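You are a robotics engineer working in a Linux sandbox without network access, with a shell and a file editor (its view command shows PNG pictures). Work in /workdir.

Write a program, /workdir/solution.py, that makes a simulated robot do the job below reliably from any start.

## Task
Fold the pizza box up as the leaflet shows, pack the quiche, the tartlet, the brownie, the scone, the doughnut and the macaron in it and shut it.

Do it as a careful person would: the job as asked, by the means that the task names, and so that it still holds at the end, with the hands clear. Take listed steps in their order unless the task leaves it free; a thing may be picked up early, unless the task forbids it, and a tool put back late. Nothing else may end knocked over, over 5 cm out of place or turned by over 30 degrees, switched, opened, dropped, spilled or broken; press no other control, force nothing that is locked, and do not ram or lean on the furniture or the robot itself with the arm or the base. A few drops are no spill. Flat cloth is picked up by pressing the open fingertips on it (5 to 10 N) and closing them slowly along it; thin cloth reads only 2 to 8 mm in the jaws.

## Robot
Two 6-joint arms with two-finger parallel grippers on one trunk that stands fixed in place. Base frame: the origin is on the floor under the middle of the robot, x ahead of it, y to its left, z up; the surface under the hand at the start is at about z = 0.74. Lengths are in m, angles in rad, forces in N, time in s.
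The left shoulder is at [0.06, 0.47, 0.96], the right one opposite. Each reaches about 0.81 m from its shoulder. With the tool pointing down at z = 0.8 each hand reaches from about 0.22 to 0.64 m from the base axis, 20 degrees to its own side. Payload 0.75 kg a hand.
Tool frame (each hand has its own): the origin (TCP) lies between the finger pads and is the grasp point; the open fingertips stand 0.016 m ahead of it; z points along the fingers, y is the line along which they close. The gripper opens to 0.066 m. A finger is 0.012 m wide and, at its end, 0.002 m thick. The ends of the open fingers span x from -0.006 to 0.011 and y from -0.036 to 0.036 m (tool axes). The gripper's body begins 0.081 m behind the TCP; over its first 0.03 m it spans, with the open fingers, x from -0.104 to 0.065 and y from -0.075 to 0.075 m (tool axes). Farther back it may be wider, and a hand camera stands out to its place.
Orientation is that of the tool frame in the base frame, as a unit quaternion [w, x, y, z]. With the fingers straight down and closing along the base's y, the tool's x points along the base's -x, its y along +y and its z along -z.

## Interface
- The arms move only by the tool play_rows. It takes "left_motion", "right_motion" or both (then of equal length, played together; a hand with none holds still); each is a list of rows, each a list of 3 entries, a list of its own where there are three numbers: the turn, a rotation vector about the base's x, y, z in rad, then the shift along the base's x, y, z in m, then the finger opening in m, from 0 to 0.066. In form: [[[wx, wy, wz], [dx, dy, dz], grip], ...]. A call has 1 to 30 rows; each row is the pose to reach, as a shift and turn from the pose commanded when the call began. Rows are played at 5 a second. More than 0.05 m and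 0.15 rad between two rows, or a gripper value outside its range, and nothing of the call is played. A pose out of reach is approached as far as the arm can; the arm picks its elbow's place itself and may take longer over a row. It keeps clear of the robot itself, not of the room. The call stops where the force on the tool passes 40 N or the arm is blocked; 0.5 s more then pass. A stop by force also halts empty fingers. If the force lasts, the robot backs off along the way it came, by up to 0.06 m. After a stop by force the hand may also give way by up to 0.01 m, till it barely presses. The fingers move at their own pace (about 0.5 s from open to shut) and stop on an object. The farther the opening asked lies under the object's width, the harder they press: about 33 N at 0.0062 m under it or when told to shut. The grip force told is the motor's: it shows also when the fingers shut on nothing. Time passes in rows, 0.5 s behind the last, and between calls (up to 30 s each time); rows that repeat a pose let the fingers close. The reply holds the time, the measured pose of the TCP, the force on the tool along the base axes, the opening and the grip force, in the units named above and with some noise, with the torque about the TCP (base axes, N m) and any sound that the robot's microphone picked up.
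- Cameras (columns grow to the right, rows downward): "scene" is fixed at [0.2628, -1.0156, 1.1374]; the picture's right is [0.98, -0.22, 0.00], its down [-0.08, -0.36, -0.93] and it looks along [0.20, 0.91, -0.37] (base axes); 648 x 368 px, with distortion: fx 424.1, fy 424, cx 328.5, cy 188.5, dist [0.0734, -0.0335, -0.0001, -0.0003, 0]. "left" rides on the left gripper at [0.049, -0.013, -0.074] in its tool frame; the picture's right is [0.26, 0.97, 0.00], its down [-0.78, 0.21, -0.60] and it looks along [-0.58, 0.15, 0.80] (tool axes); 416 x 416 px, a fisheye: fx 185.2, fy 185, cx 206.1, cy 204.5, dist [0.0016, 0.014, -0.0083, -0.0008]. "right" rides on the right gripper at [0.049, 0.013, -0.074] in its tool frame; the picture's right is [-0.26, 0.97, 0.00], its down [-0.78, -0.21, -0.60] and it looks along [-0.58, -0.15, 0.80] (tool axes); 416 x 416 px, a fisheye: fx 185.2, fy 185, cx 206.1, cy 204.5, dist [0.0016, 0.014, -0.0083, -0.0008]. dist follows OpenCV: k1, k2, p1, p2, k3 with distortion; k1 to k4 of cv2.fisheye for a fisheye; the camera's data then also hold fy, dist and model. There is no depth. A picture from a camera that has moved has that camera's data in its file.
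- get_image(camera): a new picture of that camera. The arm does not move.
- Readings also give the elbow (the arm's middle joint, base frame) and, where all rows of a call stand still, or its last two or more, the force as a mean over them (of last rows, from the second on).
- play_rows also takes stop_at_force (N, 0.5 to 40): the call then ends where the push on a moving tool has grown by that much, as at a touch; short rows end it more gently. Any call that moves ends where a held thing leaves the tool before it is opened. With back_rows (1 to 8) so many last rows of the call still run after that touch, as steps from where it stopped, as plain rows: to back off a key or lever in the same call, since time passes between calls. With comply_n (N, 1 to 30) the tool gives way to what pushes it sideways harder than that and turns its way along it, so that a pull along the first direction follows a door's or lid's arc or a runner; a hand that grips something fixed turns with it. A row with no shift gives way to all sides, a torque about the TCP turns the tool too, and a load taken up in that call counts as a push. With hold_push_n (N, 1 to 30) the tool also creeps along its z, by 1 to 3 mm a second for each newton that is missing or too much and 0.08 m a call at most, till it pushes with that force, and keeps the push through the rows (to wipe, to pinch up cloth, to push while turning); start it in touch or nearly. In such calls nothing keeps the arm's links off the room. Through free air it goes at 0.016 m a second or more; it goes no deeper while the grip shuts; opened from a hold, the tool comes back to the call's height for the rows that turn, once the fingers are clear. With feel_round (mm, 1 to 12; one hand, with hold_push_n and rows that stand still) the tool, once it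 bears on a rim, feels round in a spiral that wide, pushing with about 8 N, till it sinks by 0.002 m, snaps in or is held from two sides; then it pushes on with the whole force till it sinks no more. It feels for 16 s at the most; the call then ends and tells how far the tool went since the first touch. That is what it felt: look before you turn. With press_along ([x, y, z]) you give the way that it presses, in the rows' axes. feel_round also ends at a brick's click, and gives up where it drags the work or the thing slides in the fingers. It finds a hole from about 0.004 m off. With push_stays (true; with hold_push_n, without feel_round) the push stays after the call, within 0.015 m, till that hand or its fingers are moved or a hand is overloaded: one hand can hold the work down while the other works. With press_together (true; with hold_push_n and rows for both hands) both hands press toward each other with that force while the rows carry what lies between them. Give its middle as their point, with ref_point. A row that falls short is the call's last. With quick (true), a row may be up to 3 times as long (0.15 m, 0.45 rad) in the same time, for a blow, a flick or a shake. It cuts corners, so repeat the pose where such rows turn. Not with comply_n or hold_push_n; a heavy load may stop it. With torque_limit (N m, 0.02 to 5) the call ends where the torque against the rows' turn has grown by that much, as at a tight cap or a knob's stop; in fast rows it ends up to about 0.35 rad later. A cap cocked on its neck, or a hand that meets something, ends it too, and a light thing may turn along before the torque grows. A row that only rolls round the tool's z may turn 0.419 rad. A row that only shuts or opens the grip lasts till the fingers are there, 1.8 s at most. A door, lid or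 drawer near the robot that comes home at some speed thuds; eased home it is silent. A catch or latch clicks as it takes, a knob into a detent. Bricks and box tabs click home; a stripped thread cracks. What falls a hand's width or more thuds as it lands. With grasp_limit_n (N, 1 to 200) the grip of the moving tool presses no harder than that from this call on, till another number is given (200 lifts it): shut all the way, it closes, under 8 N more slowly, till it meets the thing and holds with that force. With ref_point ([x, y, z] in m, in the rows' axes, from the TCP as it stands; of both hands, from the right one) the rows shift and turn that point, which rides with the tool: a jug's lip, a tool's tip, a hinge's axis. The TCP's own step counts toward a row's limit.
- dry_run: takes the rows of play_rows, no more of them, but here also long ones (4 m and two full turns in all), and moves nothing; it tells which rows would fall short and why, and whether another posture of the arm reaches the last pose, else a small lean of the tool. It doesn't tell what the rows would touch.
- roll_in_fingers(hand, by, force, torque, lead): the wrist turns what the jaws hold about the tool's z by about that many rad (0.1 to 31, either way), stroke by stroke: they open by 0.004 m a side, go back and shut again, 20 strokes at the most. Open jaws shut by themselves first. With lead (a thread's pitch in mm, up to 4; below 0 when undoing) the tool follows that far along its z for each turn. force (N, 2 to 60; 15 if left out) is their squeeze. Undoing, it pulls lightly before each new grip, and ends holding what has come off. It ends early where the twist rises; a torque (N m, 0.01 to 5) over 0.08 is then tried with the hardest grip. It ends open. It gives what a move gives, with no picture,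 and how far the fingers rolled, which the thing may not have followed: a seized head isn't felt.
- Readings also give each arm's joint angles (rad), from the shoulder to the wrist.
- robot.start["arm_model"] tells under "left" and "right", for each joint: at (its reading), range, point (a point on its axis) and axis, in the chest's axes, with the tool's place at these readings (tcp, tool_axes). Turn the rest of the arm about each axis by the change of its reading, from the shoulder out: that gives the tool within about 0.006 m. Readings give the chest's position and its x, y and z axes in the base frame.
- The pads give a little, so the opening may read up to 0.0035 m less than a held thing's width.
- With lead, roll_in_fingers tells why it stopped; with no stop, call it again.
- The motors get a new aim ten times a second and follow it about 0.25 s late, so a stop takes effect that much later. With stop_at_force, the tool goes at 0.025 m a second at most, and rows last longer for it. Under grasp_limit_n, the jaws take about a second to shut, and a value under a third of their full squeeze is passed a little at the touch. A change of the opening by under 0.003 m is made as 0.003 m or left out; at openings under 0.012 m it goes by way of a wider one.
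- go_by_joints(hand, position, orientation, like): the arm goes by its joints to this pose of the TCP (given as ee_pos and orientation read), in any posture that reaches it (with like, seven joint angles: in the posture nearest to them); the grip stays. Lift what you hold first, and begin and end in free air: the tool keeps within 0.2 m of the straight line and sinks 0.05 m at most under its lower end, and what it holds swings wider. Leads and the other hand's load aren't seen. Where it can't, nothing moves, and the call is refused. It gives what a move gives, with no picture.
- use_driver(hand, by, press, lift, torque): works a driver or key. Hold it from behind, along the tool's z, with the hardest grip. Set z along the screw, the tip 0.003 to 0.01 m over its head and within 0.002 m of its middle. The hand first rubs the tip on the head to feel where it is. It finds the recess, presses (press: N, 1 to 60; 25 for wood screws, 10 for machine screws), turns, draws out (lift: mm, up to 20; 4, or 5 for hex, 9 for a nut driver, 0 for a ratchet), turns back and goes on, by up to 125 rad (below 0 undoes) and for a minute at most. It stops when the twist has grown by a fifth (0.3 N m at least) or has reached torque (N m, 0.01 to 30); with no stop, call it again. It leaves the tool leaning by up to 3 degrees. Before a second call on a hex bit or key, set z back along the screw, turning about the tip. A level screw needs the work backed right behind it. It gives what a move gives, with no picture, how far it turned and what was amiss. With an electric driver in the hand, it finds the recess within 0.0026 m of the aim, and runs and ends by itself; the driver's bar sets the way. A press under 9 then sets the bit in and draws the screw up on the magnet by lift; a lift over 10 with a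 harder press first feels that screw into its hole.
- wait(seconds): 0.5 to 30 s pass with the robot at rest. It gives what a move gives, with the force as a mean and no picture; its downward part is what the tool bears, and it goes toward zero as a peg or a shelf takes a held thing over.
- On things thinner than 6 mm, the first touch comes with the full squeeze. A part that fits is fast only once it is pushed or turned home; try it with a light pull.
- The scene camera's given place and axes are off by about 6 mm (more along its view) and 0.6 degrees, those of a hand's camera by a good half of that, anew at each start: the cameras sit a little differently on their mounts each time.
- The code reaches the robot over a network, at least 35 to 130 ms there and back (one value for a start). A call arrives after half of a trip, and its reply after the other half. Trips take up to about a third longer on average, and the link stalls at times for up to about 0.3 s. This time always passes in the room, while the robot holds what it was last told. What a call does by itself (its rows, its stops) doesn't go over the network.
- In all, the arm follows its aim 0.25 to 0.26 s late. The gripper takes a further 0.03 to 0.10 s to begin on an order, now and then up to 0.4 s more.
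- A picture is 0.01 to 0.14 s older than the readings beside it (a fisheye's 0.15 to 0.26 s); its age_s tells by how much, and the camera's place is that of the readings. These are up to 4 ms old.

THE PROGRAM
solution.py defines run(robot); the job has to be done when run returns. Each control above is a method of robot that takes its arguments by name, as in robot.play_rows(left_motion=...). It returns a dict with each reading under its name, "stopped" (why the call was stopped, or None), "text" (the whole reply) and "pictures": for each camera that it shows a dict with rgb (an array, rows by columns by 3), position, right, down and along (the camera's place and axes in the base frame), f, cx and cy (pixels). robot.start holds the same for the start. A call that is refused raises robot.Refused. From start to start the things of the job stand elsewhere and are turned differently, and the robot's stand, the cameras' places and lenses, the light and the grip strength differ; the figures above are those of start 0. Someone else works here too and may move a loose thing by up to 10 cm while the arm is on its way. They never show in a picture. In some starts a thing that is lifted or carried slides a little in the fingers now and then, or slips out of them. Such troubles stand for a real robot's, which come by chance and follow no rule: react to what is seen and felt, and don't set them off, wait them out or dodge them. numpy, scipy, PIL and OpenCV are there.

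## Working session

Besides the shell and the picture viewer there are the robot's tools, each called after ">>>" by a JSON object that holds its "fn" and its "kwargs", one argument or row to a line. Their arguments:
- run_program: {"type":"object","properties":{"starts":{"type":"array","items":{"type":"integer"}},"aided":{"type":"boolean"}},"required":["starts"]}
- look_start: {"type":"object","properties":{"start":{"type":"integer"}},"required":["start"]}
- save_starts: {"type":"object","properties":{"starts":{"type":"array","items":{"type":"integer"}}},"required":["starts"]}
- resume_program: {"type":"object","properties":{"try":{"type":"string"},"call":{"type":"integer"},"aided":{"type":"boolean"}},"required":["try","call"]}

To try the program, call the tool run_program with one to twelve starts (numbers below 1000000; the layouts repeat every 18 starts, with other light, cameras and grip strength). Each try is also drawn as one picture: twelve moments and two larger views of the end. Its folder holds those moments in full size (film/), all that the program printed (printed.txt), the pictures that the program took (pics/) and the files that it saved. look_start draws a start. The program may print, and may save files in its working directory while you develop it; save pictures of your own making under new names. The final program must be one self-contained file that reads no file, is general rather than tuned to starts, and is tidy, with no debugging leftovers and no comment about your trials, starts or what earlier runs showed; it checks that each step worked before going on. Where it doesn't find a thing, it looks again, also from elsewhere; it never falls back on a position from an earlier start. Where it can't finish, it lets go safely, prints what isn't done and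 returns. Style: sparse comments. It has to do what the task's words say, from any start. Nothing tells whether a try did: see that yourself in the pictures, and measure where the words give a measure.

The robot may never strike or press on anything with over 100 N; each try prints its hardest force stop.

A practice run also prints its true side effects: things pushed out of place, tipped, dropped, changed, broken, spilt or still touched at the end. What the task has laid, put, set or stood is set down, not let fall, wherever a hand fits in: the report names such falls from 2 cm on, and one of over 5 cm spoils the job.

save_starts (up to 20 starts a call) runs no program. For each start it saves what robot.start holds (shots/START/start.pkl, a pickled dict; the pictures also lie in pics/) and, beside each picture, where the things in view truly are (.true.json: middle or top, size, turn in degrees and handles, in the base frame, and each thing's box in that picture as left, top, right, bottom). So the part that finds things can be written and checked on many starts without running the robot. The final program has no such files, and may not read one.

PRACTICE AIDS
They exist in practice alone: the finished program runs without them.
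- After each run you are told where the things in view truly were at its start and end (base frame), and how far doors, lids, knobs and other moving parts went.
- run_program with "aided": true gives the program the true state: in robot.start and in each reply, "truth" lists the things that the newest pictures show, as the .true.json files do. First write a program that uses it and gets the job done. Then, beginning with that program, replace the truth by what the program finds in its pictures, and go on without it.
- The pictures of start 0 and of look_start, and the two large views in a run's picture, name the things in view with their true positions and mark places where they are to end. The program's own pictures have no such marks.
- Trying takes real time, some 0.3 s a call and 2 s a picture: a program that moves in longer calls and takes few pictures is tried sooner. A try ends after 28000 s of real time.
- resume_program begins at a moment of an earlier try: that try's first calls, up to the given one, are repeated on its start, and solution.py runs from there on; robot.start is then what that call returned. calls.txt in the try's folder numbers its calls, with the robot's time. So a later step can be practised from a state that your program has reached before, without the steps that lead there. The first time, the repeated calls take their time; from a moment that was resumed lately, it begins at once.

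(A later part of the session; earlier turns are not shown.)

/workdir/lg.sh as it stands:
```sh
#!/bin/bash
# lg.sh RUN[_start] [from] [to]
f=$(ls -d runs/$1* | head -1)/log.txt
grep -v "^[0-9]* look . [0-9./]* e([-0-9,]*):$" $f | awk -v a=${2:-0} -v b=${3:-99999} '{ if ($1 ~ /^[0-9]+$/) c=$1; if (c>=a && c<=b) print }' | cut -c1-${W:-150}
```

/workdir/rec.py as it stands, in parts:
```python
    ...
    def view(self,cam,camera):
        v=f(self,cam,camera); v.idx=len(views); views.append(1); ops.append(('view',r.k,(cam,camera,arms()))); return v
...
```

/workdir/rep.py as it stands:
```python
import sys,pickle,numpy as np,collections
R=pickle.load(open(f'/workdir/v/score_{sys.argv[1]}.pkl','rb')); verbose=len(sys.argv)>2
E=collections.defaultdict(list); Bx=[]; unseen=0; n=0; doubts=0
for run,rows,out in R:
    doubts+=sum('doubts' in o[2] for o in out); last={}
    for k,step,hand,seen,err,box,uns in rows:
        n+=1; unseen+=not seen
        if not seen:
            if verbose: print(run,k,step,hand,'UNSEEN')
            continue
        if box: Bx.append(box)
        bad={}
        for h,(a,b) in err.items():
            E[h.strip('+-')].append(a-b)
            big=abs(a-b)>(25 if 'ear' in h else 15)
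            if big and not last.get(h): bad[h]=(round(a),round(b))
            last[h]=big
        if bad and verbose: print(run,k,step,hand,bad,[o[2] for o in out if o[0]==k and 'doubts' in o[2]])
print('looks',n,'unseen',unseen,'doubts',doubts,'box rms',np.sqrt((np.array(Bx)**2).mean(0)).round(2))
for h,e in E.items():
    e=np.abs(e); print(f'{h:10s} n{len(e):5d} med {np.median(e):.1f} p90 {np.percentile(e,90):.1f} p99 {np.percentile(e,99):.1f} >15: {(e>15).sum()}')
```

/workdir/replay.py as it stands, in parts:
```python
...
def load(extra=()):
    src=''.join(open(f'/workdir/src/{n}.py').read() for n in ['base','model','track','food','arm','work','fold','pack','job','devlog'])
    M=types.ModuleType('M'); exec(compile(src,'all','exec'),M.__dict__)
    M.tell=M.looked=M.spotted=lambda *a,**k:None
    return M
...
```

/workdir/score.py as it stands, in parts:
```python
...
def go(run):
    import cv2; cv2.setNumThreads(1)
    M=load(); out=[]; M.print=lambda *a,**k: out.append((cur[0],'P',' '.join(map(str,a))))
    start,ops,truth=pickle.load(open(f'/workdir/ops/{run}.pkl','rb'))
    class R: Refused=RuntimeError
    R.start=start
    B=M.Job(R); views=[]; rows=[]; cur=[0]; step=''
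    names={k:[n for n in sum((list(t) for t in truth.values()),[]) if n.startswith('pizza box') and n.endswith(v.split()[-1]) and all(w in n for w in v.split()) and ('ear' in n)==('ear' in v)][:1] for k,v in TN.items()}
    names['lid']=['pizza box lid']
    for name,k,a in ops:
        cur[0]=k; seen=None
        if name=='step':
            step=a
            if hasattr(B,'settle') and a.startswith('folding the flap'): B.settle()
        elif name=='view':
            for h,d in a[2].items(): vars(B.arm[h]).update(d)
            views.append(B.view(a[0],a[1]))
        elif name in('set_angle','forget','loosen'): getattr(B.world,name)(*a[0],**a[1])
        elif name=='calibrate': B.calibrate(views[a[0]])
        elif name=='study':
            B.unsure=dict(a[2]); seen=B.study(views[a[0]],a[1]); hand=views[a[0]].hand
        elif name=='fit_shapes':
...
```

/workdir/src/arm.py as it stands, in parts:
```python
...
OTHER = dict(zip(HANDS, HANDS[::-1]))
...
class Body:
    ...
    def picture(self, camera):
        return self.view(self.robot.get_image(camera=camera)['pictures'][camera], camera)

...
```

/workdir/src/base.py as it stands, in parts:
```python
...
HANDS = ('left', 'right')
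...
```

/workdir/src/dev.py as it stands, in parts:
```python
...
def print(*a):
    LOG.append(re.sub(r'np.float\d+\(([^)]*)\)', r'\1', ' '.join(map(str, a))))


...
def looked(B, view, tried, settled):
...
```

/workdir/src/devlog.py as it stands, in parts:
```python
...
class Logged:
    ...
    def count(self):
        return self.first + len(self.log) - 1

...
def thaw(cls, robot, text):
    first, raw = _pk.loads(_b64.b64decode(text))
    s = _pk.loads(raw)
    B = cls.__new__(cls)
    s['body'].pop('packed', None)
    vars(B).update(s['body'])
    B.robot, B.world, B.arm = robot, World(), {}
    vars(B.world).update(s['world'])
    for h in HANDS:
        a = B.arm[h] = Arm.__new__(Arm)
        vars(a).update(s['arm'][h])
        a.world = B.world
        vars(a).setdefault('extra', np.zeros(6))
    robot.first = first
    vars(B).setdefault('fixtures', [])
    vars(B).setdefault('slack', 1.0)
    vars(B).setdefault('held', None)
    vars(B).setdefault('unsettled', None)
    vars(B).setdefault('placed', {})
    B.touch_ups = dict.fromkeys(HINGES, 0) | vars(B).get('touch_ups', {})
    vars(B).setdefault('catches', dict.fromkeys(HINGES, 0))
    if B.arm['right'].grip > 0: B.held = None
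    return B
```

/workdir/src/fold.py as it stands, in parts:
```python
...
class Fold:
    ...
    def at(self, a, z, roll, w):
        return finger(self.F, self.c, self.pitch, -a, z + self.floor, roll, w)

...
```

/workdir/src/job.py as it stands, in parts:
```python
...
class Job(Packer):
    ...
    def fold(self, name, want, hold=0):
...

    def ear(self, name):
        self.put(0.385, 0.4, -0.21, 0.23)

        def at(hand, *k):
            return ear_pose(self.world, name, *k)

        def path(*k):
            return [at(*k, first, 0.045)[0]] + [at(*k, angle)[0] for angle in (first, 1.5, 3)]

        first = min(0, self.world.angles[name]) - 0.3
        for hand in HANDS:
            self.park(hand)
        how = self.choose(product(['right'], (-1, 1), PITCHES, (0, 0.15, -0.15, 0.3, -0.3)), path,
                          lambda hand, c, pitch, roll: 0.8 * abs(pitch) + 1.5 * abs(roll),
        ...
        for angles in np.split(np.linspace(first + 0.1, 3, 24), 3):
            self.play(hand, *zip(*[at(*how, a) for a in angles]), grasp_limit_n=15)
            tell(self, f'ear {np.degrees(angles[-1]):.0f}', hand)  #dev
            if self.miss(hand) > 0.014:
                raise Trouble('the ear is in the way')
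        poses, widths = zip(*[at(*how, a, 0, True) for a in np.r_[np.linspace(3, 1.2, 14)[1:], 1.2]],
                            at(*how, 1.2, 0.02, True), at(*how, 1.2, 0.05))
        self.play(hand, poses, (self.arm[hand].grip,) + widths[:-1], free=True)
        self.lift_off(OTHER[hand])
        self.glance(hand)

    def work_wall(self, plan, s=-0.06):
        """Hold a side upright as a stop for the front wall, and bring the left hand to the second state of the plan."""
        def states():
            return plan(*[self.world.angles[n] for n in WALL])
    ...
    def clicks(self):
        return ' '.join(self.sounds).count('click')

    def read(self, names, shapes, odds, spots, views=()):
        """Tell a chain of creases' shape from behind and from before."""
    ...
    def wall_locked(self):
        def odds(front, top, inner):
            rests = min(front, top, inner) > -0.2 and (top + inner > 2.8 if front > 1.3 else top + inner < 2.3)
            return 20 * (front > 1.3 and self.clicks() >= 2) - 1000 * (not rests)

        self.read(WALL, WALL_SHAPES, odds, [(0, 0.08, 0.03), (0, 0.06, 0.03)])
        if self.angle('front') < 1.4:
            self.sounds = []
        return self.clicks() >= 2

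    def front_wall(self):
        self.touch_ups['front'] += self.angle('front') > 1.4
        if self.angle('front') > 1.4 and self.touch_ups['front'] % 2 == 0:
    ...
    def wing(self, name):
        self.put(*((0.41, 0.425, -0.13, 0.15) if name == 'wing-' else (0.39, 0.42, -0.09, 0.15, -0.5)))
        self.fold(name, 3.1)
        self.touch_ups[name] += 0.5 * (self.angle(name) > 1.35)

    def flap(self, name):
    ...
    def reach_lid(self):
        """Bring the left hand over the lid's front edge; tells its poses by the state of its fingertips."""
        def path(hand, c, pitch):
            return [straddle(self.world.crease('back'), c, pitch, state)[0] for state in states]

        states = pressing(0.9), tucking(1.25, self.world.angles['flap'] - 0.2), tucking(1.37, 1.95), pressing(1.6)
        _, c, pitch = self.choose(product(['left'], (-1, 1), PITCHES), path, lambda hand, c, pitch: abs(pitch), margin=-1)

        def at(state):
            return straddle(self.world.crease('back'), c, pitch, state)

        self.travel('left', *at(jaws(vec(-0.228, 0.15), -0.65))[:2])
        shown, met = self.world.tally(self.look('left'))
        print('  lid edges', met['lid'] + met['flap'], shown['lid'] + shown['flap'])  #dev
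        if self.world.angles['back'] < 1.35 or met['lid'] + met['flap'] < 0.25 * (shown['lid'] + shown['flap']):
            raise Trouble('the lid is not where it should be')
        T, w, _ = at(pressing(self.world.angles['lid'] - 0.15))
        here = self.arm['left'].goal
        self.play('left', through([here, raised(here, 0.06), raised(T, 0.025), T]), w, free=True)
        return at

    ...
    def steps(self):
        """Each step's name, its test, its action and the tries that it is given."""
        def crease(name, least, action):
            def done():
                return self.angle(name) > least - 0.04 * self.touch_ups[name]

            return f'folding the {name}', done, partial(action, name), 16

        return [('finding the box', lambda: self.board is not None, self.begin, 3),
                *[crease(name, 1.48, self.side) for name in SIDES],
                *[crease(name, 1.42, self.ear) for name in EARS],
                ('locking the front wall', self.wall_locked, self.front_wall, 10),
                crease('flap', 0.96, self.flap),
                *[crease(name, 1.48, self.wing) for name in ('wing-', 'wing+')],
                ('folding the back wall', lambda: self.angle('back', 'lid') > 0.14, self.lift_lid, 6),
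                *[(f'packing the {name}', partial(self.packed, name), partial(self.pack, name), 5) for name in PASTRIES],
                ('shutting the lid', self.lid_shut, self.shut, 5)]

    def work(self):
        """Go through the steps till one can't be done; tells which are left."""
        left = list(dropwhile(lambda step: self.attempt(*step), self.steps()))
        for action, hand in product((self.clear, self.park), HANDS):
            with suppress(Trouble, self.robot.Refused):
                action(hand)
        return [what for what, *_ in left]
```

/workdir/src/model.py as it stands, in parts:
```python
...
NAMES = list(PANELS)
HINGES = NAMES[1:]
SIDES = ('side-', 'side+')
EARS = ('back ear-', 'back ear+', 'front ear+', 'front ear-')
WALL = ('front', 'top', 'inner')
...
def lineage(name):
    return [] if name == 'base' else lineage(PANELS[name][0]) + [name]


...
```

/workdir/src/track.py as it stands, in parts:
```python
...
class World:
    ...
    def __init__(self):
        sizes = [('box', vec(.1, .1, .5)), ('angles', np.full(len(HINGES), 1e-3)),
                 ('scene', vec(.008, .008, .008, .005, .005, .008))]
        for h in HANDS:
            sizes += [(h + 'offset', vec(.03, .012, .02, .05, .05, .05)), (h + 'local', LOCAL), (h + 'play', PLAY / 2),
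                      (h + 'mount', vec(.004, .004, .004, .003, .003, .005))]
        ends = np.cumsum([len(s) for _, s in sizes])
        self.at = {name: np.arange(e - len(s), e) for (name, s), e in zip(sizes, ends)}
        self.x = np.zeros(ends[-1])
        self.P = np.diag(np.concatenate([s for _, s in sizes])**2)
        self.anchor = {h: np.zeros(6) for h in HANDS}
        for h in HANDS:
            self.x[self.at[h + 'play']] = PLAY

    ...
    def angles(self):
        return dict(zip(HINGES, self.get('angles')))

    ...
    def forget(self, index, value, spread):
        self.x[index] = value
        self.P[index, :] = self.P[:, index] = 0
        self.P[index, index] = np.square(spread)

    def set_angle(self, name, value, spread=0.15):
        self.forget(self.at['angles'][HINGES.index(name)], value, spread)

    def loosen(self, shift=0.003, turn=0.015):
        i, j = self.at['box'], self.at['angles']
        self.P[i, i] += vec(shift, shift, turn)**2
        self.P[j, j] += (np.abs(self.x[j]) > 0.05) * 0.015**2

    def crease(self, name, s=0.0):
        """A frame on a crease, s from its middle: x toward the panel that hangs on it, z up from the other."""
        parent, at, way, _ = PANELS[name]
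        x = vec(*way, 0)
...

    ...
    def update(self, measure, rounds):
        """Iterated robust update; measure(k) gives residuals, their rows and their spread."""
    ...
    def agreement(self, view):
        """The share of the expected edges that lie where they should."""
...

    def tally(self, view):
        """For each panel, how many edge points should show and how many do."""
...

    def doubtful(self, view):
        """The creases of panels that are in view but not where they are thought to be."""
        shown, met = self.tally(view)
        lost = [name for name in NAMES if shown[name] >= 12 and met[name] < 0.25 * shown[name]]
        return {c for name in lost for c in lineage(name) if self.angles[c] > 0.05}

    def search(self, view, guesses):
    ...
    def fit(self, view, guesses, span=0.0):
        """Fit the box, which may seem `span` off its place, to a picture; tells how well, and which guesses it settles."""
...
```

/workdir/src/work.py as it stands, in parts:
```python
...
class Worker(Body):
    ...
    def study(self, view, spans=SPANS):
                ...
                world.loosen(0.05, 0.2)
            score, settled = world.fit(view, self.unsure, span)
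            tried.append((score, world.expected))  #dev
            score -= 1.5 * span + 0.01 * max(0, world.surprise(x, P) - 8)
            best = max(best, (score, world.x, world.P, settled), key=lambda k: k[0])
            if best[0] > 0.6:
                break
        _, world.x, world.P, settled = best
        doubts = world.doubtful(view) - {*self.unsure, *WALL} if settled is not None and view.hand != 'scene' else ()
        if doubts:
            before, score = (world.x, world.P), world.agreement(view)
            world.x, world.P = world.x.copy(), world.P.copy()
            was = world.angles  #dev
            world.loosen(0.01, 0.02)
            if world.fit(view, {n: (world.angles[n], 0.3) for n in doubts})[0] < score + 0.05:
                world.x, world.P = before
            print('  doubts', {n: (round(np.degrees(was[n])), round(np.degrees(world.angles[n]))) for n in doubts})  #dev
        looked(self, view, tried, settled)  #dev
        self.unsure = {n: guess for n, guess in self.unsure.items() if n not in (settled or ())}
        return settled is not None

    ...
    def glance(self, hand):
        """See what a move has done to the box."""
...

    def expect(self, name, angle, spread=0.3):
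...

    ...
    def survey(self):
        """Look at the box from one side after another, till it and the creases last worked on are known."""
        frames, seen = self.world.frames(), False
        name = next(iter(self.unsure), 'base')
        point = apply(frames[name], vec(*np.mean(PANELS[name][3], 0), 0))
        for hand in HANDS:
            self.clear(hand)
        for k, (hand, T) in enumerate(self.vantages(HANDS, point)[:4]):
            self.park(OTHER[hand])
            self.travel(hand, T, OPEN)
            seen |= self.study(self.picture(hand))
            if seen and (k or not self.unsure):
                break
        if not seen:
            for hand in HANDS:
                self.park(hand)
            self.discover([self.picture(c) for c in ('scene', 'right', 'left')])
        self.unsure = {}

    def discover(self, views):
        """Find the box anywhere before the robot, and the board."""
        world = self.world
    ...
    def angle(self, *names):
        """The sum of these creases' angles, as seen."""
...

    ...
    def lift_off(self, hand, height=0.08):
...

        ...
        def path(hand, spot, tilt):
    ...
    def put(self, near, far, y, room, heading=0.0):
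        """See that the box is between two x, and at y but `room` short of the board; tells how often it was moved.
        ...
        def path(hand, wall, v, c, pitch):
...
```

```bash
cd /workdir && for n in track work job; do cp src/$n.py src/${n}_v7.py; done && python3 - <<'E'
import sys
sys.path.insert(0,'/workdir'); from ed import sub
sub('track',"""        self.anchor = {h: np.zeros(6) for h in HANDS}
""","""        self.anchor, self.locked = {h: np.zeros(6) for h in HANDS}, ()
""")
sub('track',"""        self.forget(self.at['angles'][HINGES.index(name)], value, spread)
""","""        if name not in self.locked:
            self.forget(self.at['angles'][HINGES.index(name)], value, spread)

    def lock(self, names):
        \"\"\"These creases are held square from now on.\"\"\"
        for name in names:
            self.set_angle(name, 1.563, 1e-3)
        self.locked = names
""")
sub('track',"""        self.P[j, j] += (np.abs(self.x[j]) > 0.05) * 0.015**2
""","""        self.P[j, j] += ((np.abs(self.x[j]) > 0.05) & ~np.isin(HINGES, self.locked)) * 0.012**2
""")
sub('track',"""    def doubtful(self, view):
        \"\"\"The creases of panels that are in view but not where they are thought to be.\"\"\"
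        shown, met = self.tally(view)
        lost = [name for name in NAMES if shown[name] >= 12 and met[name] < 0.25 * shown[name]]
        return {c for name in lost for c in lineage(name) if self.angles[c] > 0.05}
""","""    def review(self, view, leave):
        \"\"\"Look for panels that aren't where they are thought to be; they are moved only if clearly seen elsewhere.\"\"\"
        shown, met = self.tally(view)
        lost = [name for name in NAMES if shown[name] >= 16 and met[name] < 0.25 * shown[name]]
        doubts = {c for name in lost for c in lineage(name) if self.angles[c] > 0.05} - {*leave, *self.locked}
        if doubts:
            moved = [name for name in NAMES if doubts & set(lineage(name))]
            x, P, score, before = self.x, self.P, self.agreement(view), sum(met[name] for name in moved)
            was = self.angles  #dev
            self.x, self.P = x.copy(), P.copy()
            self.loosen(0.01, 0.02)
            better = self.fit(view, {n: (self.angles[n] + 0.25, 0.35) for n in sorted(doubts, key=HINGES.index)})[0] - score
            shown, met = [sum(count[name] for name in moved) for count in self.tally(view)]
            print('  doubts', {n: (round(np.degrees(was[n])), round(np.degrees(self.angles[n]))) for n in doubts}, f'+{better:.2f} {before}>{met}/{shown}', 'kept' * (not (better < 0.05 or met < max(before + 15, 0.6 * shown))))  #dev
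            if better < 0.05 or met < max(before + 15, 0.6 * shown):
                self.x, self.P = x, P
""")
old=open('src/work.py').read()
a=old.index("        doubts = world.doubtful"); b=old.index("        looked(self, view, tried, settled)")
sub('work',old[a:b],"""        if settled is not None and view.hand != 'scene':
            world.review(view, (*self.unsure, *WALL))
""")
sub('work',"""        \"\"\"Look at the box from one side after another, till it and the creases last worked on are known.\"\"\"
""","""        \"\"\"Look at the box from one side after another, till the creases last worked on are known; tells which are not.\"\"\"
""")
sub('work',"""            self.discover([self.picture(c) for c in ('scene', 'right', 'left')])
        self.unsure = {}
""","""            self.discover([self.picture(c) for c in ('scene', 'right', 'left')])
        unknown, self.unsure = self.unsure, {}
        if unknown: print('  unknown', list(unknown))  #dev
        return unknown
""")
sub('job',"""    def ear(self, name):
        self.put(0.385, 0.4, -0.21, 0.23)
""","""    def ear(self, name):
        for side in SIDES:
            if not 1.25 < self.angle(side) < 1.72:
                self.expect(side, 1.45)
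        self.put(0.385, 0.4, -0.21, 0.23)
""")
sub('job',"""        self.lift_off(OTHER[hand])
        self.glance(hand)
""","""        self.lift_off(OTHER[hand])
        self.glance(hand)
        if name in self.unsure and name in self.survey() and not self.touch_ups[name]:
            self.world.set_angle(name, 1.3, 0.2)
            self.touch_ups[name] += 1
""")
sub('job',"""            self.sounds = []
        return self.clicks() >= 2
""","""            self.sounds = []
        if self.clicks() >= 2:
            self.world.lock((*SIDES, *EARS[2:], *WALL))
        return bool(self.world.locked)
""")
sub('job',"""        self.fold(name, 3.1)
        self.touch_ups[name] += 0.5 * (self.angle(name) > 1.35)
""","""        self.fold(name, min(3.1, 2.98 + 0.06 * self.touch_ups[name]))
        self.touch_ups[name] += self.angle(name) > 1.35
""")
sub('job',"""*[crease(name, 1.48, self.wing) for""","""*[crease(name, 1.61, self.wing) for""")
sub('job',"""        if self.world.angles['back'] < 1.35 or met['lid'] + met['flap'] < 0.25 * (shown['lid'] + shown['flap']):
""","""        if self.angle('back') < 1.35 or self.angle('lid') < 0.8 or met['lid'] + met['flap'] < (shown['lid'] + shown['flap']) / 4:
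""")
sub('devlog',"""    vars(B.world).update(s['world'])
""","""    vars(B.world).update(s['world'])
    vars(B.world).setdefault('locked', ())
""")
E
sed -i "s/            if hasattr(B,'settle') and a.startswith('folding the flap'): B.settle()/            if a.startswith('folding the flap'): B.world.lock((*M.SIDES,*M.EARS[2:],*M.WALL))/" score.py
grep -h "lid edges" -B1 runs/12[146]_*/log.txt | grep -o "lid=[0-9]*\|lid edges.*\|back=[0-9]*" | tr '\n' ' '; ./lg.sh 126_start104 2>/dev/null | tail -22 | cut -c1-200; time python3 score.py b 124_start21 121_start32 && python3 rep.py b v; python3 - <<'E'
import pickle
for run,rows,out in pickle.load(open('/workdir/v/score_b.pkl','rb')):
    for o in out:
        if 'doubts' in o[2]: print(run,o[0],o[2])
E
```

```text
lid edges 46 46 lid edges 38 38 lid edges 47 47 lid edges 32 32 lid edges 29 30 lid edges 28 29 lid edges 80 80 lid edges 82 95 lid edges 79 80 lid edges 36 37 lid edges 42 44 lid edges 36 36 lid edges 40 40 lid edges 47 47 lid edges 27 27 739 lid 90 20: lid=18 r(0,1,2) w66 g0 F(1,-2,-1)
740 lid 90 53: lid=50 r(1,-1,0) w66 g0 F(-2,-6,2)
742 lid 90 65: lid=58 box(363,-74,741,-1,t0) r(0,3,3) w66 g0 F(-1,-2,2)
  chose left -1 0.0 cost 0.56 strain 0.56
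745 look l 0.89/239 e(3,-2,-0) [be-~84 !]: w-=87
  lid edges 27 27
747 on lid: lid=72 l(1,-0,-0) w53 g1 F(0,-0,2) r(1,4,3) w66 g0 F(0,-0,-1)
748 step (w46): flap=70 l(-1,1,-1) w45 g1 F(2,-2,0)
749 step (w41): flap=92 l(-1,-1,-1) w40 g1 F(2,0,-0)
750 step (w35): flap=108 l(-1,-1,2) w35 g1 F(2,1,-0)
751 look l 0.94/234 e(2,-2,-0) [be-~84 !] [inner~103 !]:
752 step (w34): lid=77 flap=110 l(0,-1,0) w35 g1 F(-1,3,2)
753 step (w34): lid=80 l(0,-1,0) w35 g1 F(1,3,2)
  stop left in row 3 (left hand): the held thing left the tool; 
756 step (w30): back=88 lid=82 flap=103 l(3,2,2) w29 g4 F(-1,4,2)
757 step (w60): lid=85 flap=92 box(364,-70,741,0,t0) l(-2,-0,-4) w60 g0 F(-1,2,2)
758 look l 0.79/151 e(1,-0,-1) [top~68 !] [inner~120 !] [flap~95 lead 11]:
759 step (w60): flap=87 l(-4,2,-8) w60 g1 F(-1,1,2)
760 step (w60): flap=85 l(-3,1,1) w59 g0 F(-4,6,17)
  shapes (160, 88.0, 93.0, 85.0) (137, 84.0, 84.0, 87.0)
775 look l 0.84/439 at(366,-73,-0) [top~70 !] [inner~119 !]: lid=94
LEFT []
124_start21 121_start32 124_start21 217 folding the back ear- right {'side+': (101, 82)} ["  doubts {'side-': (84, 56)} +0.00 0>0/15 "]
121_start32 792 shutting the lid left {'flap': (94, 69)} []
121_start32 805 shutting the lid shapes {'back': (98, 82), 'lid': (38, 62)} []
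121_start32 837 shutting the lid shapes {'lid': (26, 46), 'flap': (59, 40)} []
121_start32 868 shutting the lid left UNSEEN
121_start32 876 shutting the lid shapes UNSEEN
121_start32 882 shutting the lid shapes {'flap': (65, 39)} []
121_start32 898 shutting the lid left {'lid': (30, 45)} []
121_start32 920 shutting the lid shapes {'back': (35, 17)} []
121_start32 967 shutting the lid shapes {'flap': (23, 40)} []
looks 273 unseen 2 doubts 8 box rms [7.11 4.18 0.58]
front      n  206 med 0.2 p90 0.5 p99 4.2 >15: 0
top        n  216 med 0.1 p90 1.0 p99 9.8 >15: 0
inner      n  192 med 0.1 p90 1.1 p99 4.7 >15: 0
back       n  202 med 0.1 p90 2.0 p99 18.1 >15: 4
side       n  395 med 0.3 p90 2.8 p99 16.9 >15: 7
front ear  n  297 med 0.3 p90 1.2 p99 4.8 >15: 0
back ear   n  322 med 0.7 p90 4.4 p99 6.3 >15: 0
wing       n  135 med 0.5 p90 2.5 p99 4.8 >15: 0
lid        n   77 med 0.0 p90 14.4 p99 29.5 >15: 6
flap       n   69 med 1.0 p90 11.2 p99 25.5 >15: 5
124_start21 217   doubts {'side-': (84, 56)} +0.00 0>0/15 
124_start21 225   doubts {'side-': (84, 56)} +0.02 0>0/16 
124_start21 233   doubts {'side-': (83, 64)} +0.05 0>6/16 
124_start21 284   doubts {'side-': (81, 80)} +0.01 29>30/67 
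124_start21 287   doubts {'side-': (81, 81)} +0.01 0>0/38 
124_start21 365   doubts {'side-': (82, 79)} +-0.00 3>3/43 
121_start32 631   doubts {'wing-': (95, 100)} +0.04 9>16/32 
121_start32 953   doubts {'back': (96, 100), 'lid': (77, 101), 'flap': (28, 56)} +0.00 119>26/94 
real	2m19.608s
user	4m31.020s
sys	0m3.513s
```

```bash
cd /workdir && cat ov.py | head -40; ./lg.sh 124_start21 195 240 | cut -c1-200
```

```text
from replay import *
import cv2
def overlay(M,B,v,z=2):
    W=B.world
    im=cv2.resize(np.ascontiguousarray(v.cam['rgb']),None,fx=z,fy=z,interpolation=cv2.INTER_CUBIC)
    C,(panel,points,uv,n,grad,t,crease,_)=W.marks(v,W.frames())
    r,H,found,panel,crease=W.edges(v,W.frames(),3)
    for p,ok,c in zip(uv,found&(abs(r)<1.5),crease):
        cv2.circle(im,(int((p[0]+.5)*z),int((p[1]+.5)*z)),2,(0,0,255) if c else (0,255,0) if ok else (255,0,0),-1)
    return im
def at(M,run,call):
    """state before picture `call`, and its view"""
    B,log=body(M,run,call-1)
    n,kw,r,_=log[call]
    return B,B.view(r['pictures'][kw['camera']],kw['camera']),r
if __name__=='__main__':
    M=load(); ims=[]
    for a in sys.argv[1:]:
        run,call=a.split('@')
        B,v,r=at(M,run,int(call))
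        keep=B.world.doubtful; B.world.doubtful=lambda v:set()
        B.world.loosen(.01,.04); B.study(v)
        print(a,{k:round(np.degrees(x)) for k,x in B.world.angles.items() if abs(x)>.05})
        ims.append(overlay(M,B,v))
    Image.fromarray(np.hstack(ims)).save('v/a.png')
195 look r 0.90/186 e(-1,1,-1) [s+~75 !] [s-~91 !]:
  chose right -1 -0.3 0 cost 0.27 strain 0.06
  doubts {'side-': (91, 60)}
198 look r 0.76/115 e(6,2,-0) [s-~60 !]:
202 bend 110 r0.02 (w52) a48: s+=94 r(2,-3,0) w51 g7 F(4,1,21)
203 bend 142 r0.33 (w39) a44: s+=134 r(6,-4,-0) w37 g1 F(7,2,22)
204 bend 152 r0.44 (w32) a45: s+=138 fe+=-6 be+=-6 box(362,-215,741,1,t0) r(6,-5,0) w32 g6 F(8,2,21)
205 nipped: r(6,-4,-0) w32 g6 F(8,2,19)
209 look r 0.68/128 e(17,1,-0) [s+~93 lead 11 !] [s-~59 !]: s+=82 fe+=-1 be+=-1 box(332,-218,741,4,t0)
209 == folding the back ear-:
  chose right side+ 0 -1 0.0 cost 0.00 strain 0.00
  doubts {'side-': (56, 56)}
212 look r 0.28/88 0.31/108 0.80/146 e(24,3,-0) [s+~98 !] [s-~56 !]:
216 put at [ 0.39 -0.21  0.  ]: box(381,-216,741,0,t0) r(-2,3,-3) w40 g0 F(-0,-1,-1)
217 look r 0.82/169 e(28,-4,0) [s+~101 !] [s-~56 !]:
  chose right side+ 0 -1 0.0 cost 0.00 strain 0.00
  doubts {'side-': (56, 56)}
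220 look r 0.85/150 e(22,-2,-0) [s+~99 !] [s-~56 !]:
224 put at [ 0.395 -0.21   0.   ]: box(383,-208,741,-1,t0) r(-1,1,-1) w40 g0 F(0,0,-2)
225 look r 0.82/160 e(29,3,1) [s+~101 !] [s-~55 !]:
  chose right side+ 0 -1 0.0 cost 0.00 strain 0.00
  doubts {'side-': (55, 55)}
228 look r 0.85/154 e(24,0,1) [s+~99 !] [s-~55 !]:
232 put at [ 0.395 -0.21   0.   ]: r(-1,1,-1) w40 g0 F(1,0,-2)
233 look r 0.80/167 e(28,4,-0) [s+~100 !] [s-~55 !]:
  chose right -1 -0.15 0 cost 0.12 strain 0.00
  chose left [0.   0.07] 0.8 cost 1.46 strain 0.83
238 look l 0.73/168 e(27,7,-1) [s+~100 !] [s-~59 !]:
```

```bash
cd /workdir && python3 - <<'E'
import pickle,numpy as np
for run,rows,out in pickle.load(open('/workdir/v/score_b.pkl','rb')):
    if run=='124_start21':
        for k,step,hand,seen,err,box,uns in rows:
            if 180<k<300: print(k,hand,seen,np.round(box,0) if box else None,{n:(round(a),round(b)) for n,(a,b) in err.items() if 'side' in n},uns)
E
sed -i 's/keep=B.world.doubtful; B.world.doubtful=lambda v:set()/B.world.review=lambda *a:None/' ov.py; python3 ov.py 124_start21@209 124_start21@217
```

```text
187 right True [ 7. -1.  0.] {'side+': (79, 80), 'side-': (80, 81)} []
190 right True [10.  3. -0.] {'side+': (79, 80), 'side-': (82, 81)} []
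195 right True [-1.  0. -1.] {'side+': (76, 80), 'side-': (91, 82)} []
198 right True [ 5.  2. -0.] {'side+': (78, 80), 'side-': (90, 82)} []
209 right True [ 8.  1. -0.] {'side+': (81, 82), 'side-': (84, 82)} []
212 right True [ 9.  3. -0.] {'side+': (81, 82), 'side-': (84, 82)} []
217 right True [27.  1. -0.] {'side+': (101, 82), 'side-': (84, 81)} []
220 right True [21.  3. -0.] {'side+': (99, 82), 'side-': (84, 81)} []
225 right True [28.  2.  0.] {'side+': (100, 82), 'side-': (84, 81)} []
228 right True [23.  3.  1.] {'side+': (99, 82), 'side-': (84, 81)} []
233 right True [26.  1. -0.] {'side+': (100, 82), 'side-': (83, 81)} []
238 left True [20.  8.  1.] {'side+': (98, 82), 'side-': (79, 81)} []
245 right True [11.  6. -0.] {'side+': (97, 82)} []
259 right True [8. 3. 0.] {'side-': (80, 81)} []
264 left True [10.  4.  1.] {'side+': (90, 82), 'side-': (80, 81)} []
271 right True [8. 4. 0.] {'side+': (89, 82), 'side-': (80, 81)} []
279 right True [9. 6. 1.] {'side-': (81, 82)} ['back ear-']
284 right True [9. 5. 0.] {'side+': (86, 82), 'side-': (81, 82)} ['back ear-']
287 right True [9. 5. 0.] {'side+': (86, 82), 'side-': (81, 82)} []
292 left True [10.  5.  1.] {'side+': (85, 82), 'side-': (81, 82)} []
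299 right True [9. 6. 1.] {'side+': (85, 82), 'side-': (81, 82)} []
124_start21@209 {'side+': 93, 'side-': 58}
124_start21@217 {'side+': 101, 'side-': 56}
```

View /workdir/v/a.png

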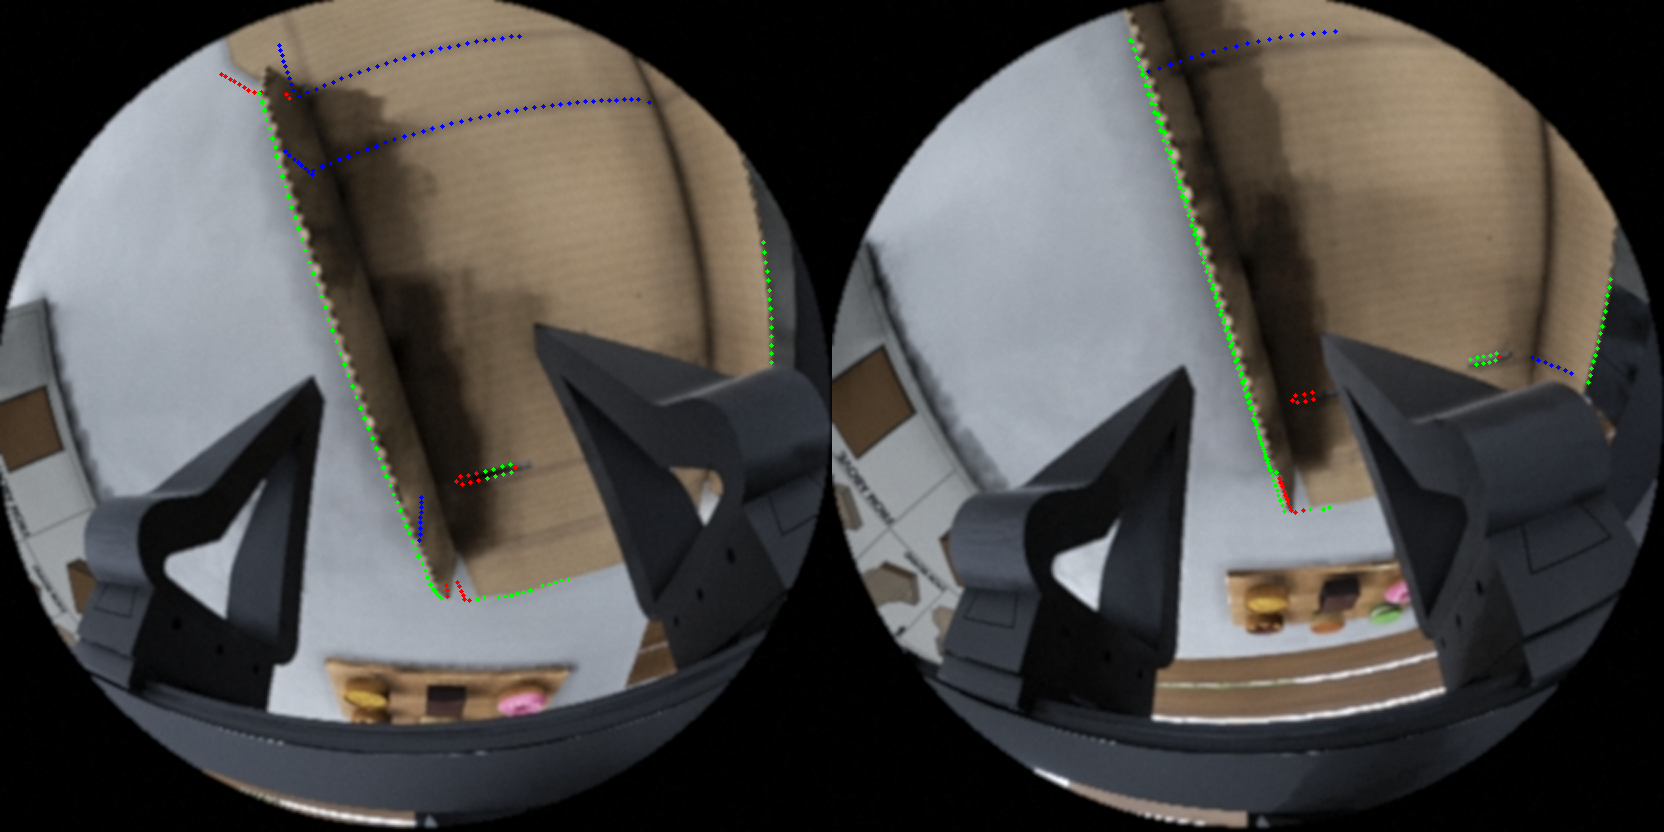

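```bash
cd /workdir && ./mk.py main >/dev/null && python3 -c "import ast;ast.parse(open('solution.py').read())" && cat sm.sh
```

```text
#!/bin/bash
# summary of steps
for d in runs/$1*; do echo "## $d"; awk '/ == /{n=$0; sub(/^[0-9]+ == ([a-z]+ing the )?/,"",n); sub(/:.*/,"",n); if(n!=l){if(l!="")printf "%s x%d @%d; ",l,c,f; l=n;c=0;f=$1} c++} END{printf "%s x%d @%d\n",l,c,f}' $d/log.txt; grep -v '^[0-9 ]' $d/log.txt | grep -v '^travel\|^refused' | cut -c1-110 | sort | uniq -c | head -${2:-12}; grep -c '^  stop' $d/log.txt; done
```

>>> {"fn": "run_program", "kwargs": {
  "starts": [110,111,112,113,114,115,116,117,118,119,120,121],
  "aided": true
}}

```text
start 110: the program ran to its end; ended at 1162 s after 746 calls; force stops 0; side effects: none; picture: runs/127_start110/film.png
truly, at the start (base frame, m): pizza box middle [0.435, -0.269, 0.741], turned 176.0 degrees; quiche middle [0.49, 0.216, 0.759], turned -126.0 degrees; pizza box inside top [0.434, -0.27, 0.743], turned 176.0 degrees; tartlet middle [0.442, 0.15, 0.759], turned -126.0 degrees; brownie middle [0.557, 0.168, 0.76], turned -126.0 degrees; scone middle [0.509, 0.101, 0.763], turned -126.0 degrees; doughnut middle [0.623, 0.119, 0.761], turned -126.0 degrees; macaron middle [0.575, 0.053, 0.761], turned -126.0 degrees; pizza box right front ear middle [0.322, -0.133, 0.741], turned to -0.0 degrees (shut 90.0, open 0.0); pizza box front wall middle [0.443, -0.142, 0.741], turned to -0.0 degrees (shut 90.0, open 0.0); pizza box wall top middle [0.445, -0.114, 0.741], turned to -0.0 degrees (shut 90.0, open 0.0); pizza box right side middle [0.313, -0.26, 0.741], turned to 0.0 degrees (shut 90.0, open 0.0); pizza box inner wall middle [0.447, -0.086, 0.741], turned to 0.0 degrees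 (shut 90.0, open 0.0); pastry board middle [0.533, 0.134, 0.745], turned -126.0 degrees; pizza box left front ear middle [0.564, -0.15, 0.741], turned to -0.0 degrees (shut 90.0, open 0.0); pizza box right back ear middle [0.305, -0.386, 0.741], turned to 0.0 degrees (shut 90.0, open 0.0)
truly, at the end (base frame, m): pizza box middle [0.357, -0.044, 0.741], turned -180.0 degrees; pizza box inside top [0.357, -0.045, 0.743], turned -180.0 degrees; pizza box back wall middle [0.358, -0.146, 0.767], turned to 87.6 degrees (shut 90.0, open 0.0); pizza box wall top middle [0.357, 0.055, 0.792], turned to 81.5 degrees (shut 90.0, open 0.0); pizza box lid middle [0.357, -0.051, 0.788], turned to 94.3 degrees (shut 90.0, open 0.0); pizza box right lid wing middle [0.266, -0.048, 0.768], turned to 91.4 degrees (shut 90.0, open 0.0); pizza box right front ear middle [0.289, 0.054, 0.767], turned to 89.6 degrees (shut 90.0, open 0.0); pizza box right side middle [0.261, -0.044, 0.767], turned to 89.6 degrees (shut 90.0, open 0.0); pizza box front wall middle [0.357, 0.058, 0.767], turned to 89.6 degrees (shut 90.0, open 0.0); pizza box inner wall middle [0.357, 0.052, 0.768], turned to 98.8 degrees (shut 90.0, open 0.0); pizza box left side middle [0.454, -0.043, 0.767], turned to 89.6 degrees (shut 90.0, open 0.0); pastry board middle [0.532, 0.134, 0.745], turned -126.0 degrees
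truly, parts that move: pizza box right front ear turns from 90 (shut) to 0 (open) degrees: -0 at the start, -9.3 to 172 on the way, 89.6 at the end; pizza box front wall turns from 90 (shut) to 0 (open) degrees: -0 at the start, -0.1 to 91 on the way, 89.6 at the end; pizza box wall top turns from 90 (shut) to 0 (open) degrees: -0 at the start, -0.3 to 98.4 on the way, 81.5 at the end; pizza box right side turns from 90 (shut) to 0 (open) degrees: 0 at the start, 0 to 139.1 on the way, 89.6 at the end; pizza box inner wall turns from 90 (shut) to 0 (open) degrees: 0 at the start, 0 to 109.2 on the way, 98.8 at the end; pizza box left front ear turns from 90 (shut) to 0 (open) degrees: -0 at the start, -10 to 172 on the way, 89.6 at the end; pizza box right back ear turns from 90 (shut) to 0 (open) degrees: 0 at the start, -9.3 to 172 on the way, 89.4 at the end; pizza box left side turns from 90 (shut) to 0 (open) degrees: 0 at the start, 0 to 139.4 on the way, 89.6 at the end
746 calls, cpu 103
  lid edges 44 44
  stop left in row 3 (left hand): the held thing left the tool; 
  shapes (185, 89.0, 94.0, 85.0) (139, 47.0, -14.0, 33.0)
LEFT []

start 111: the program ran to its end; ended at 1268 s after 755 calls; force stops 0; side effects: none; picture: runs/127_start111/film.png
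truly, at the start (base frame, m): pizza box middle [0.416, -0.166, 0.741], turned 151.0 degrees; quiche middle [0.541, 0.125, 0.759], turned 76.0 degrees; pizza box inside top [0.415, -0.168, 0.743], turned 151.0 degrees; tartlet middle [0.561, 0.205, 0.759], turned 76.0 degrees; brownie middle [0.461, 0.145, 0.76], turned 76.0 degrees; scone middle [0.481, 0.225, 0.763], turned 76.0 degrees; doughnut middle [0.382, 0.165, 0.761], turned 76.0 degrees; macaron middle [0.402, 0.245, 0.761], turned 76.0 degrees; pizza box right side middle [0.309, -0.107, 0.741], turned to 0.0 degrees (shut 90.0, open 0.0); pizza box right front ear middle [0.371, 0.004, 0.741], turned to 0.0 degrees (shut 90.0, open 0.0); pizza box front wall middle [0.477, -0.055, 0.741], turned to -0.0 degrees (shut 90.0, open 0.0); pizza box wall top middle [0.49, -0.03, 0.741], turned to -0.0 degrees (shut 90.0, open 0.0); pizza box inner wall middle [0.504, -0.006, 0.741], turned to 0.0 degrees (shut 90.0, open 0.0); pizza box right back ear middle [0.248, -0.218, 0.741], turned to 0.0 degrees (shut 90.0, open 0.0); pastry board middle [0.471, 0.185, 0.745], turned 76.0 degrees; pizza box back wall middle [0.354, -0.277, 0.741], turned to -0.0 degrees (shut 90.0, open 0.0)
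truly, at the end (base frame, m): pizza box middle [0.363, -0.054, 0.741], turned 178.0 degrees; pizza box inside top [0.363, -0.056, 0.743], turned 178.0 degrees; pizza box back wall middle [0.36, -0.157, 0.767], turned to 87.6 degrees (shut 90.0, open 0.0); pastry board middle [0.471, 0.185, 0.745], turned 76.0 degrees; pizza box lid middle [0.363, -0.061, 0.788], turned to 94.4 degrees (shut 90.0, open 0.0); pizza box right lid wing middle [0.271, -0.056, 0.768], turned to 91.0 degrees (shut 90.0, open 0.0); pizza box wall top middle [0.366, 0.044, 0.792], turned to 90.1 degrees (shut 90.0, open 0.0); pizza box right side middle [0.266, -0.052, 0.767], turned to 89.6 degrees (shut 90.0, open 0.0); pizza box front wall middle [0.366, 0.048, 0.767], turned to 89.4 degrees (shut 90.0, open 0.0); pizza box inner wall middle [0.366, 0.04, 0.767], turned to 89.1 degrees (shut 90.0, open 0.0); pizza box left side middle [0.46, -0.057, 0.767], turned to 89.6 degrees (shut 90.0, open 0.0)
truly, parts that move: pizza box right side turns from 90 (shut) to 0 (open) degrees: 0 at the start, 0 to 138.5 on the way, 89.6 at the end; pizza box right front ear turns from 90 (shut) to 0 (open) degrees: 0 at the start, -8.1 to 172 on the way, 89.6 at the end; pizza box front wall turns from 90 (shut) to 0 (open) degrees: -0 at the start, -0 to 90.9 on the way, 89.4 at the end; pizza box wall top turns from 90 (shut) to 0 (open) degrees: -0 at the start, -0.3 to 96.6 on the way, 90.1 at the end; pizza box inner wall turns from 90 (shut) to 0 (open) degrees: 0 at the start, 0 to 111.2 on the way, 89.1 at the end; pizza box right back ear turns from 90 (shut) to 0 (open) degrees: 0 at the start, -8.1 to 172 on the way, 89.5 at the end; pizza box back wall turns from 90 (shut) to 0 (open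) degrees: -0 at the start, -2.1 to 90.5 on the way, 87.6 at the end; pizza box left side turns from 90 (shut) to 0 (open) degrees: 0 at the start, 0 to 138 on the way, 89.6 at the end
755 calls, cpu 107
packing the quiche: stopped in row 7 (left hand): the held thing left the tool; the commanded pose is now the measured one
  lid edges 36 40
  shapes (170, 89.0, 89.0, 85.0) (134, 91.0, 70.0, 60.0)
LEFT []

start 112: the program ran to its end; ended at 1270 s after 784 calls; force stops 0; side effects: none; picture: runs/127_start112/film.png
truly, at the start (base frame, m): pizza box middle [0.445, -0.257, 0.741], turned -155.0 degrees; quiche middle [0.6, 0.196, 0.759], turned 101.0 degrees; pizza box inside top [0.445, -0.259, 0.743], turned -155.0 degrees; tartlet middle [0.583, 0.276, 0.759], turned 101.0 degrees; brownie middle [0.519, 0.179, 0.76], turned 101.0 degrees; scone middle [0.503, 0.26, 0.763], turned 101.0 degrees; doughnut middle [0.439, 0.163, 0.761], turned 101.0 degrees; macaron middle [0.423, 0.243, 0.761], turned 101.0 degrees; pastry board middle [0.511, 0.219, 0.745], turned 101.0 degrees; pizza box inner wall middle [0.368, -0.091, 0.741], turned to 0.0 degrees (shut 90.0, open 0.0); pizza box wall top middle [0.38, -0.116, 0.741], turned to -0.0 degrees (shut 90.0, open 0.0); pizza box front wall middle [0.392, -0.142, 0.741], turned to -0.0 degrees (shut 90.0, open 0.0); pizza box right front ear middle [0.281, -0.192, 0.741], turned to -0.0 degrees (shut 90.0, open 0.0); pizza box left front ear middle [0.502, -0.091, 0.741], turned to -0.0 degrees (shut 90.0, open 0.0); pizza box right side middle [0.334, -0.308, 0.741], turned to 0.0 degrees (shut 90.0, open 0.0); pizza box left side middle [0.555, -0.206, 0.741], turned to 0.0 degrees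 (shut 90.0, open 0.0)
truly, at the end (base frame, m): pizza box middle [0.365, -0.05, 0.741], turned 178.0 degrees; pizza box inside top [0.365, -0.052, 0.743], turned 178.0 degrees; pizza box back wall middle [0.361, -0.152, 0.767], turned to 87.6 degrees (shut 90.0, open 0.0); pastry board middle [0.511, 0.219, 0.745], turned 101.0 degrees; pizza box lid middle [0.365, -0.057, 0.788], turned to 94.4 degrees (shut 90.0, open 0.0); pizza box wall top middle [0.37, 0.049, 0.791], turned to 91.3 degrees (shut 90.0, open 0.0); pizza box right front ear middle [0.302, 0.051, 0.767], turned to 89.6 degrees (shut 90.0, open 0.0); pizza box right lid wing middle [0.274, -0.05, 0.768], turned to 92.5 degrees (shut 90.0, open 0.0); pizza box right side middle [0.269, -0.046, 0.767], turned to 89.6 degrees (shut 90.0, open 0.0); pizza box front wall middle [0.37, 0.052, 0.767], turned to 89.4 degrees (shut 90.0, open 0.0); pizza box inner wall middle [0.369, 0.045, 0.767], turned to 87.8 degrees (shut 90.0, open 0.0); pizza box left side middle [0.462, -0.054, 0.767], turned to 89.6 degrees (shut 90.0, open 0.0)
truly, parts that move: pizza box inner wall turns from 90 (shut) to 0 (open) degrees: 0 at the start, 0 to 110.5 on the way, 87.8 at the end; pizza box wall top turns from 90 (shut) to 0 (open) degrees: -0 at the start, -0.3 to 98.4 on the way, 91.3 at the end; pizza box front wall turns from 90 (shut) to 0 (open) degrees: -0 at the start, -0.1 to 91.2 on the way, 89.4 at the end; pizza box right front ear turns from 90 (shut) to 0 (open) degrees: -0 at the start, -8.9 to 172 on the way, 89.6 at the end; pizza box left front ear turns from 90 (shut) to 0 (open) degrees: -0 at the start, -4.3 to 172 on the way, 89.6 at the end; pizza box right side turns from 90 (shut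) to 0 (open) degrees: 0 at the start, 0 to 138.9 on the way, 89.6 at the end; pizza box left side turns from 90 (shut) to 0 (open) degrees: 0 at the start, 0 to 136.7 on the way, 89.6 at the end; pizza box back wall turns from 90 (shut) to 0 (open) degrees: -0 at the start, -2.7 to 90.6 on the way, 87.6 at the end
784 calls, cpu 110
  stop right in row 3 (right hand): the held thing left the tool;
  lid edges 47 47
  shapes (194, 89.0, 93.0, 85.0) (106, 20.0, 67.0, 87.0)
LEFT []

start 113: the program ran to its end; ended at 1228 s after 781 calls; force stops 0; side effects: none; picture: runs/127_start113/film.png
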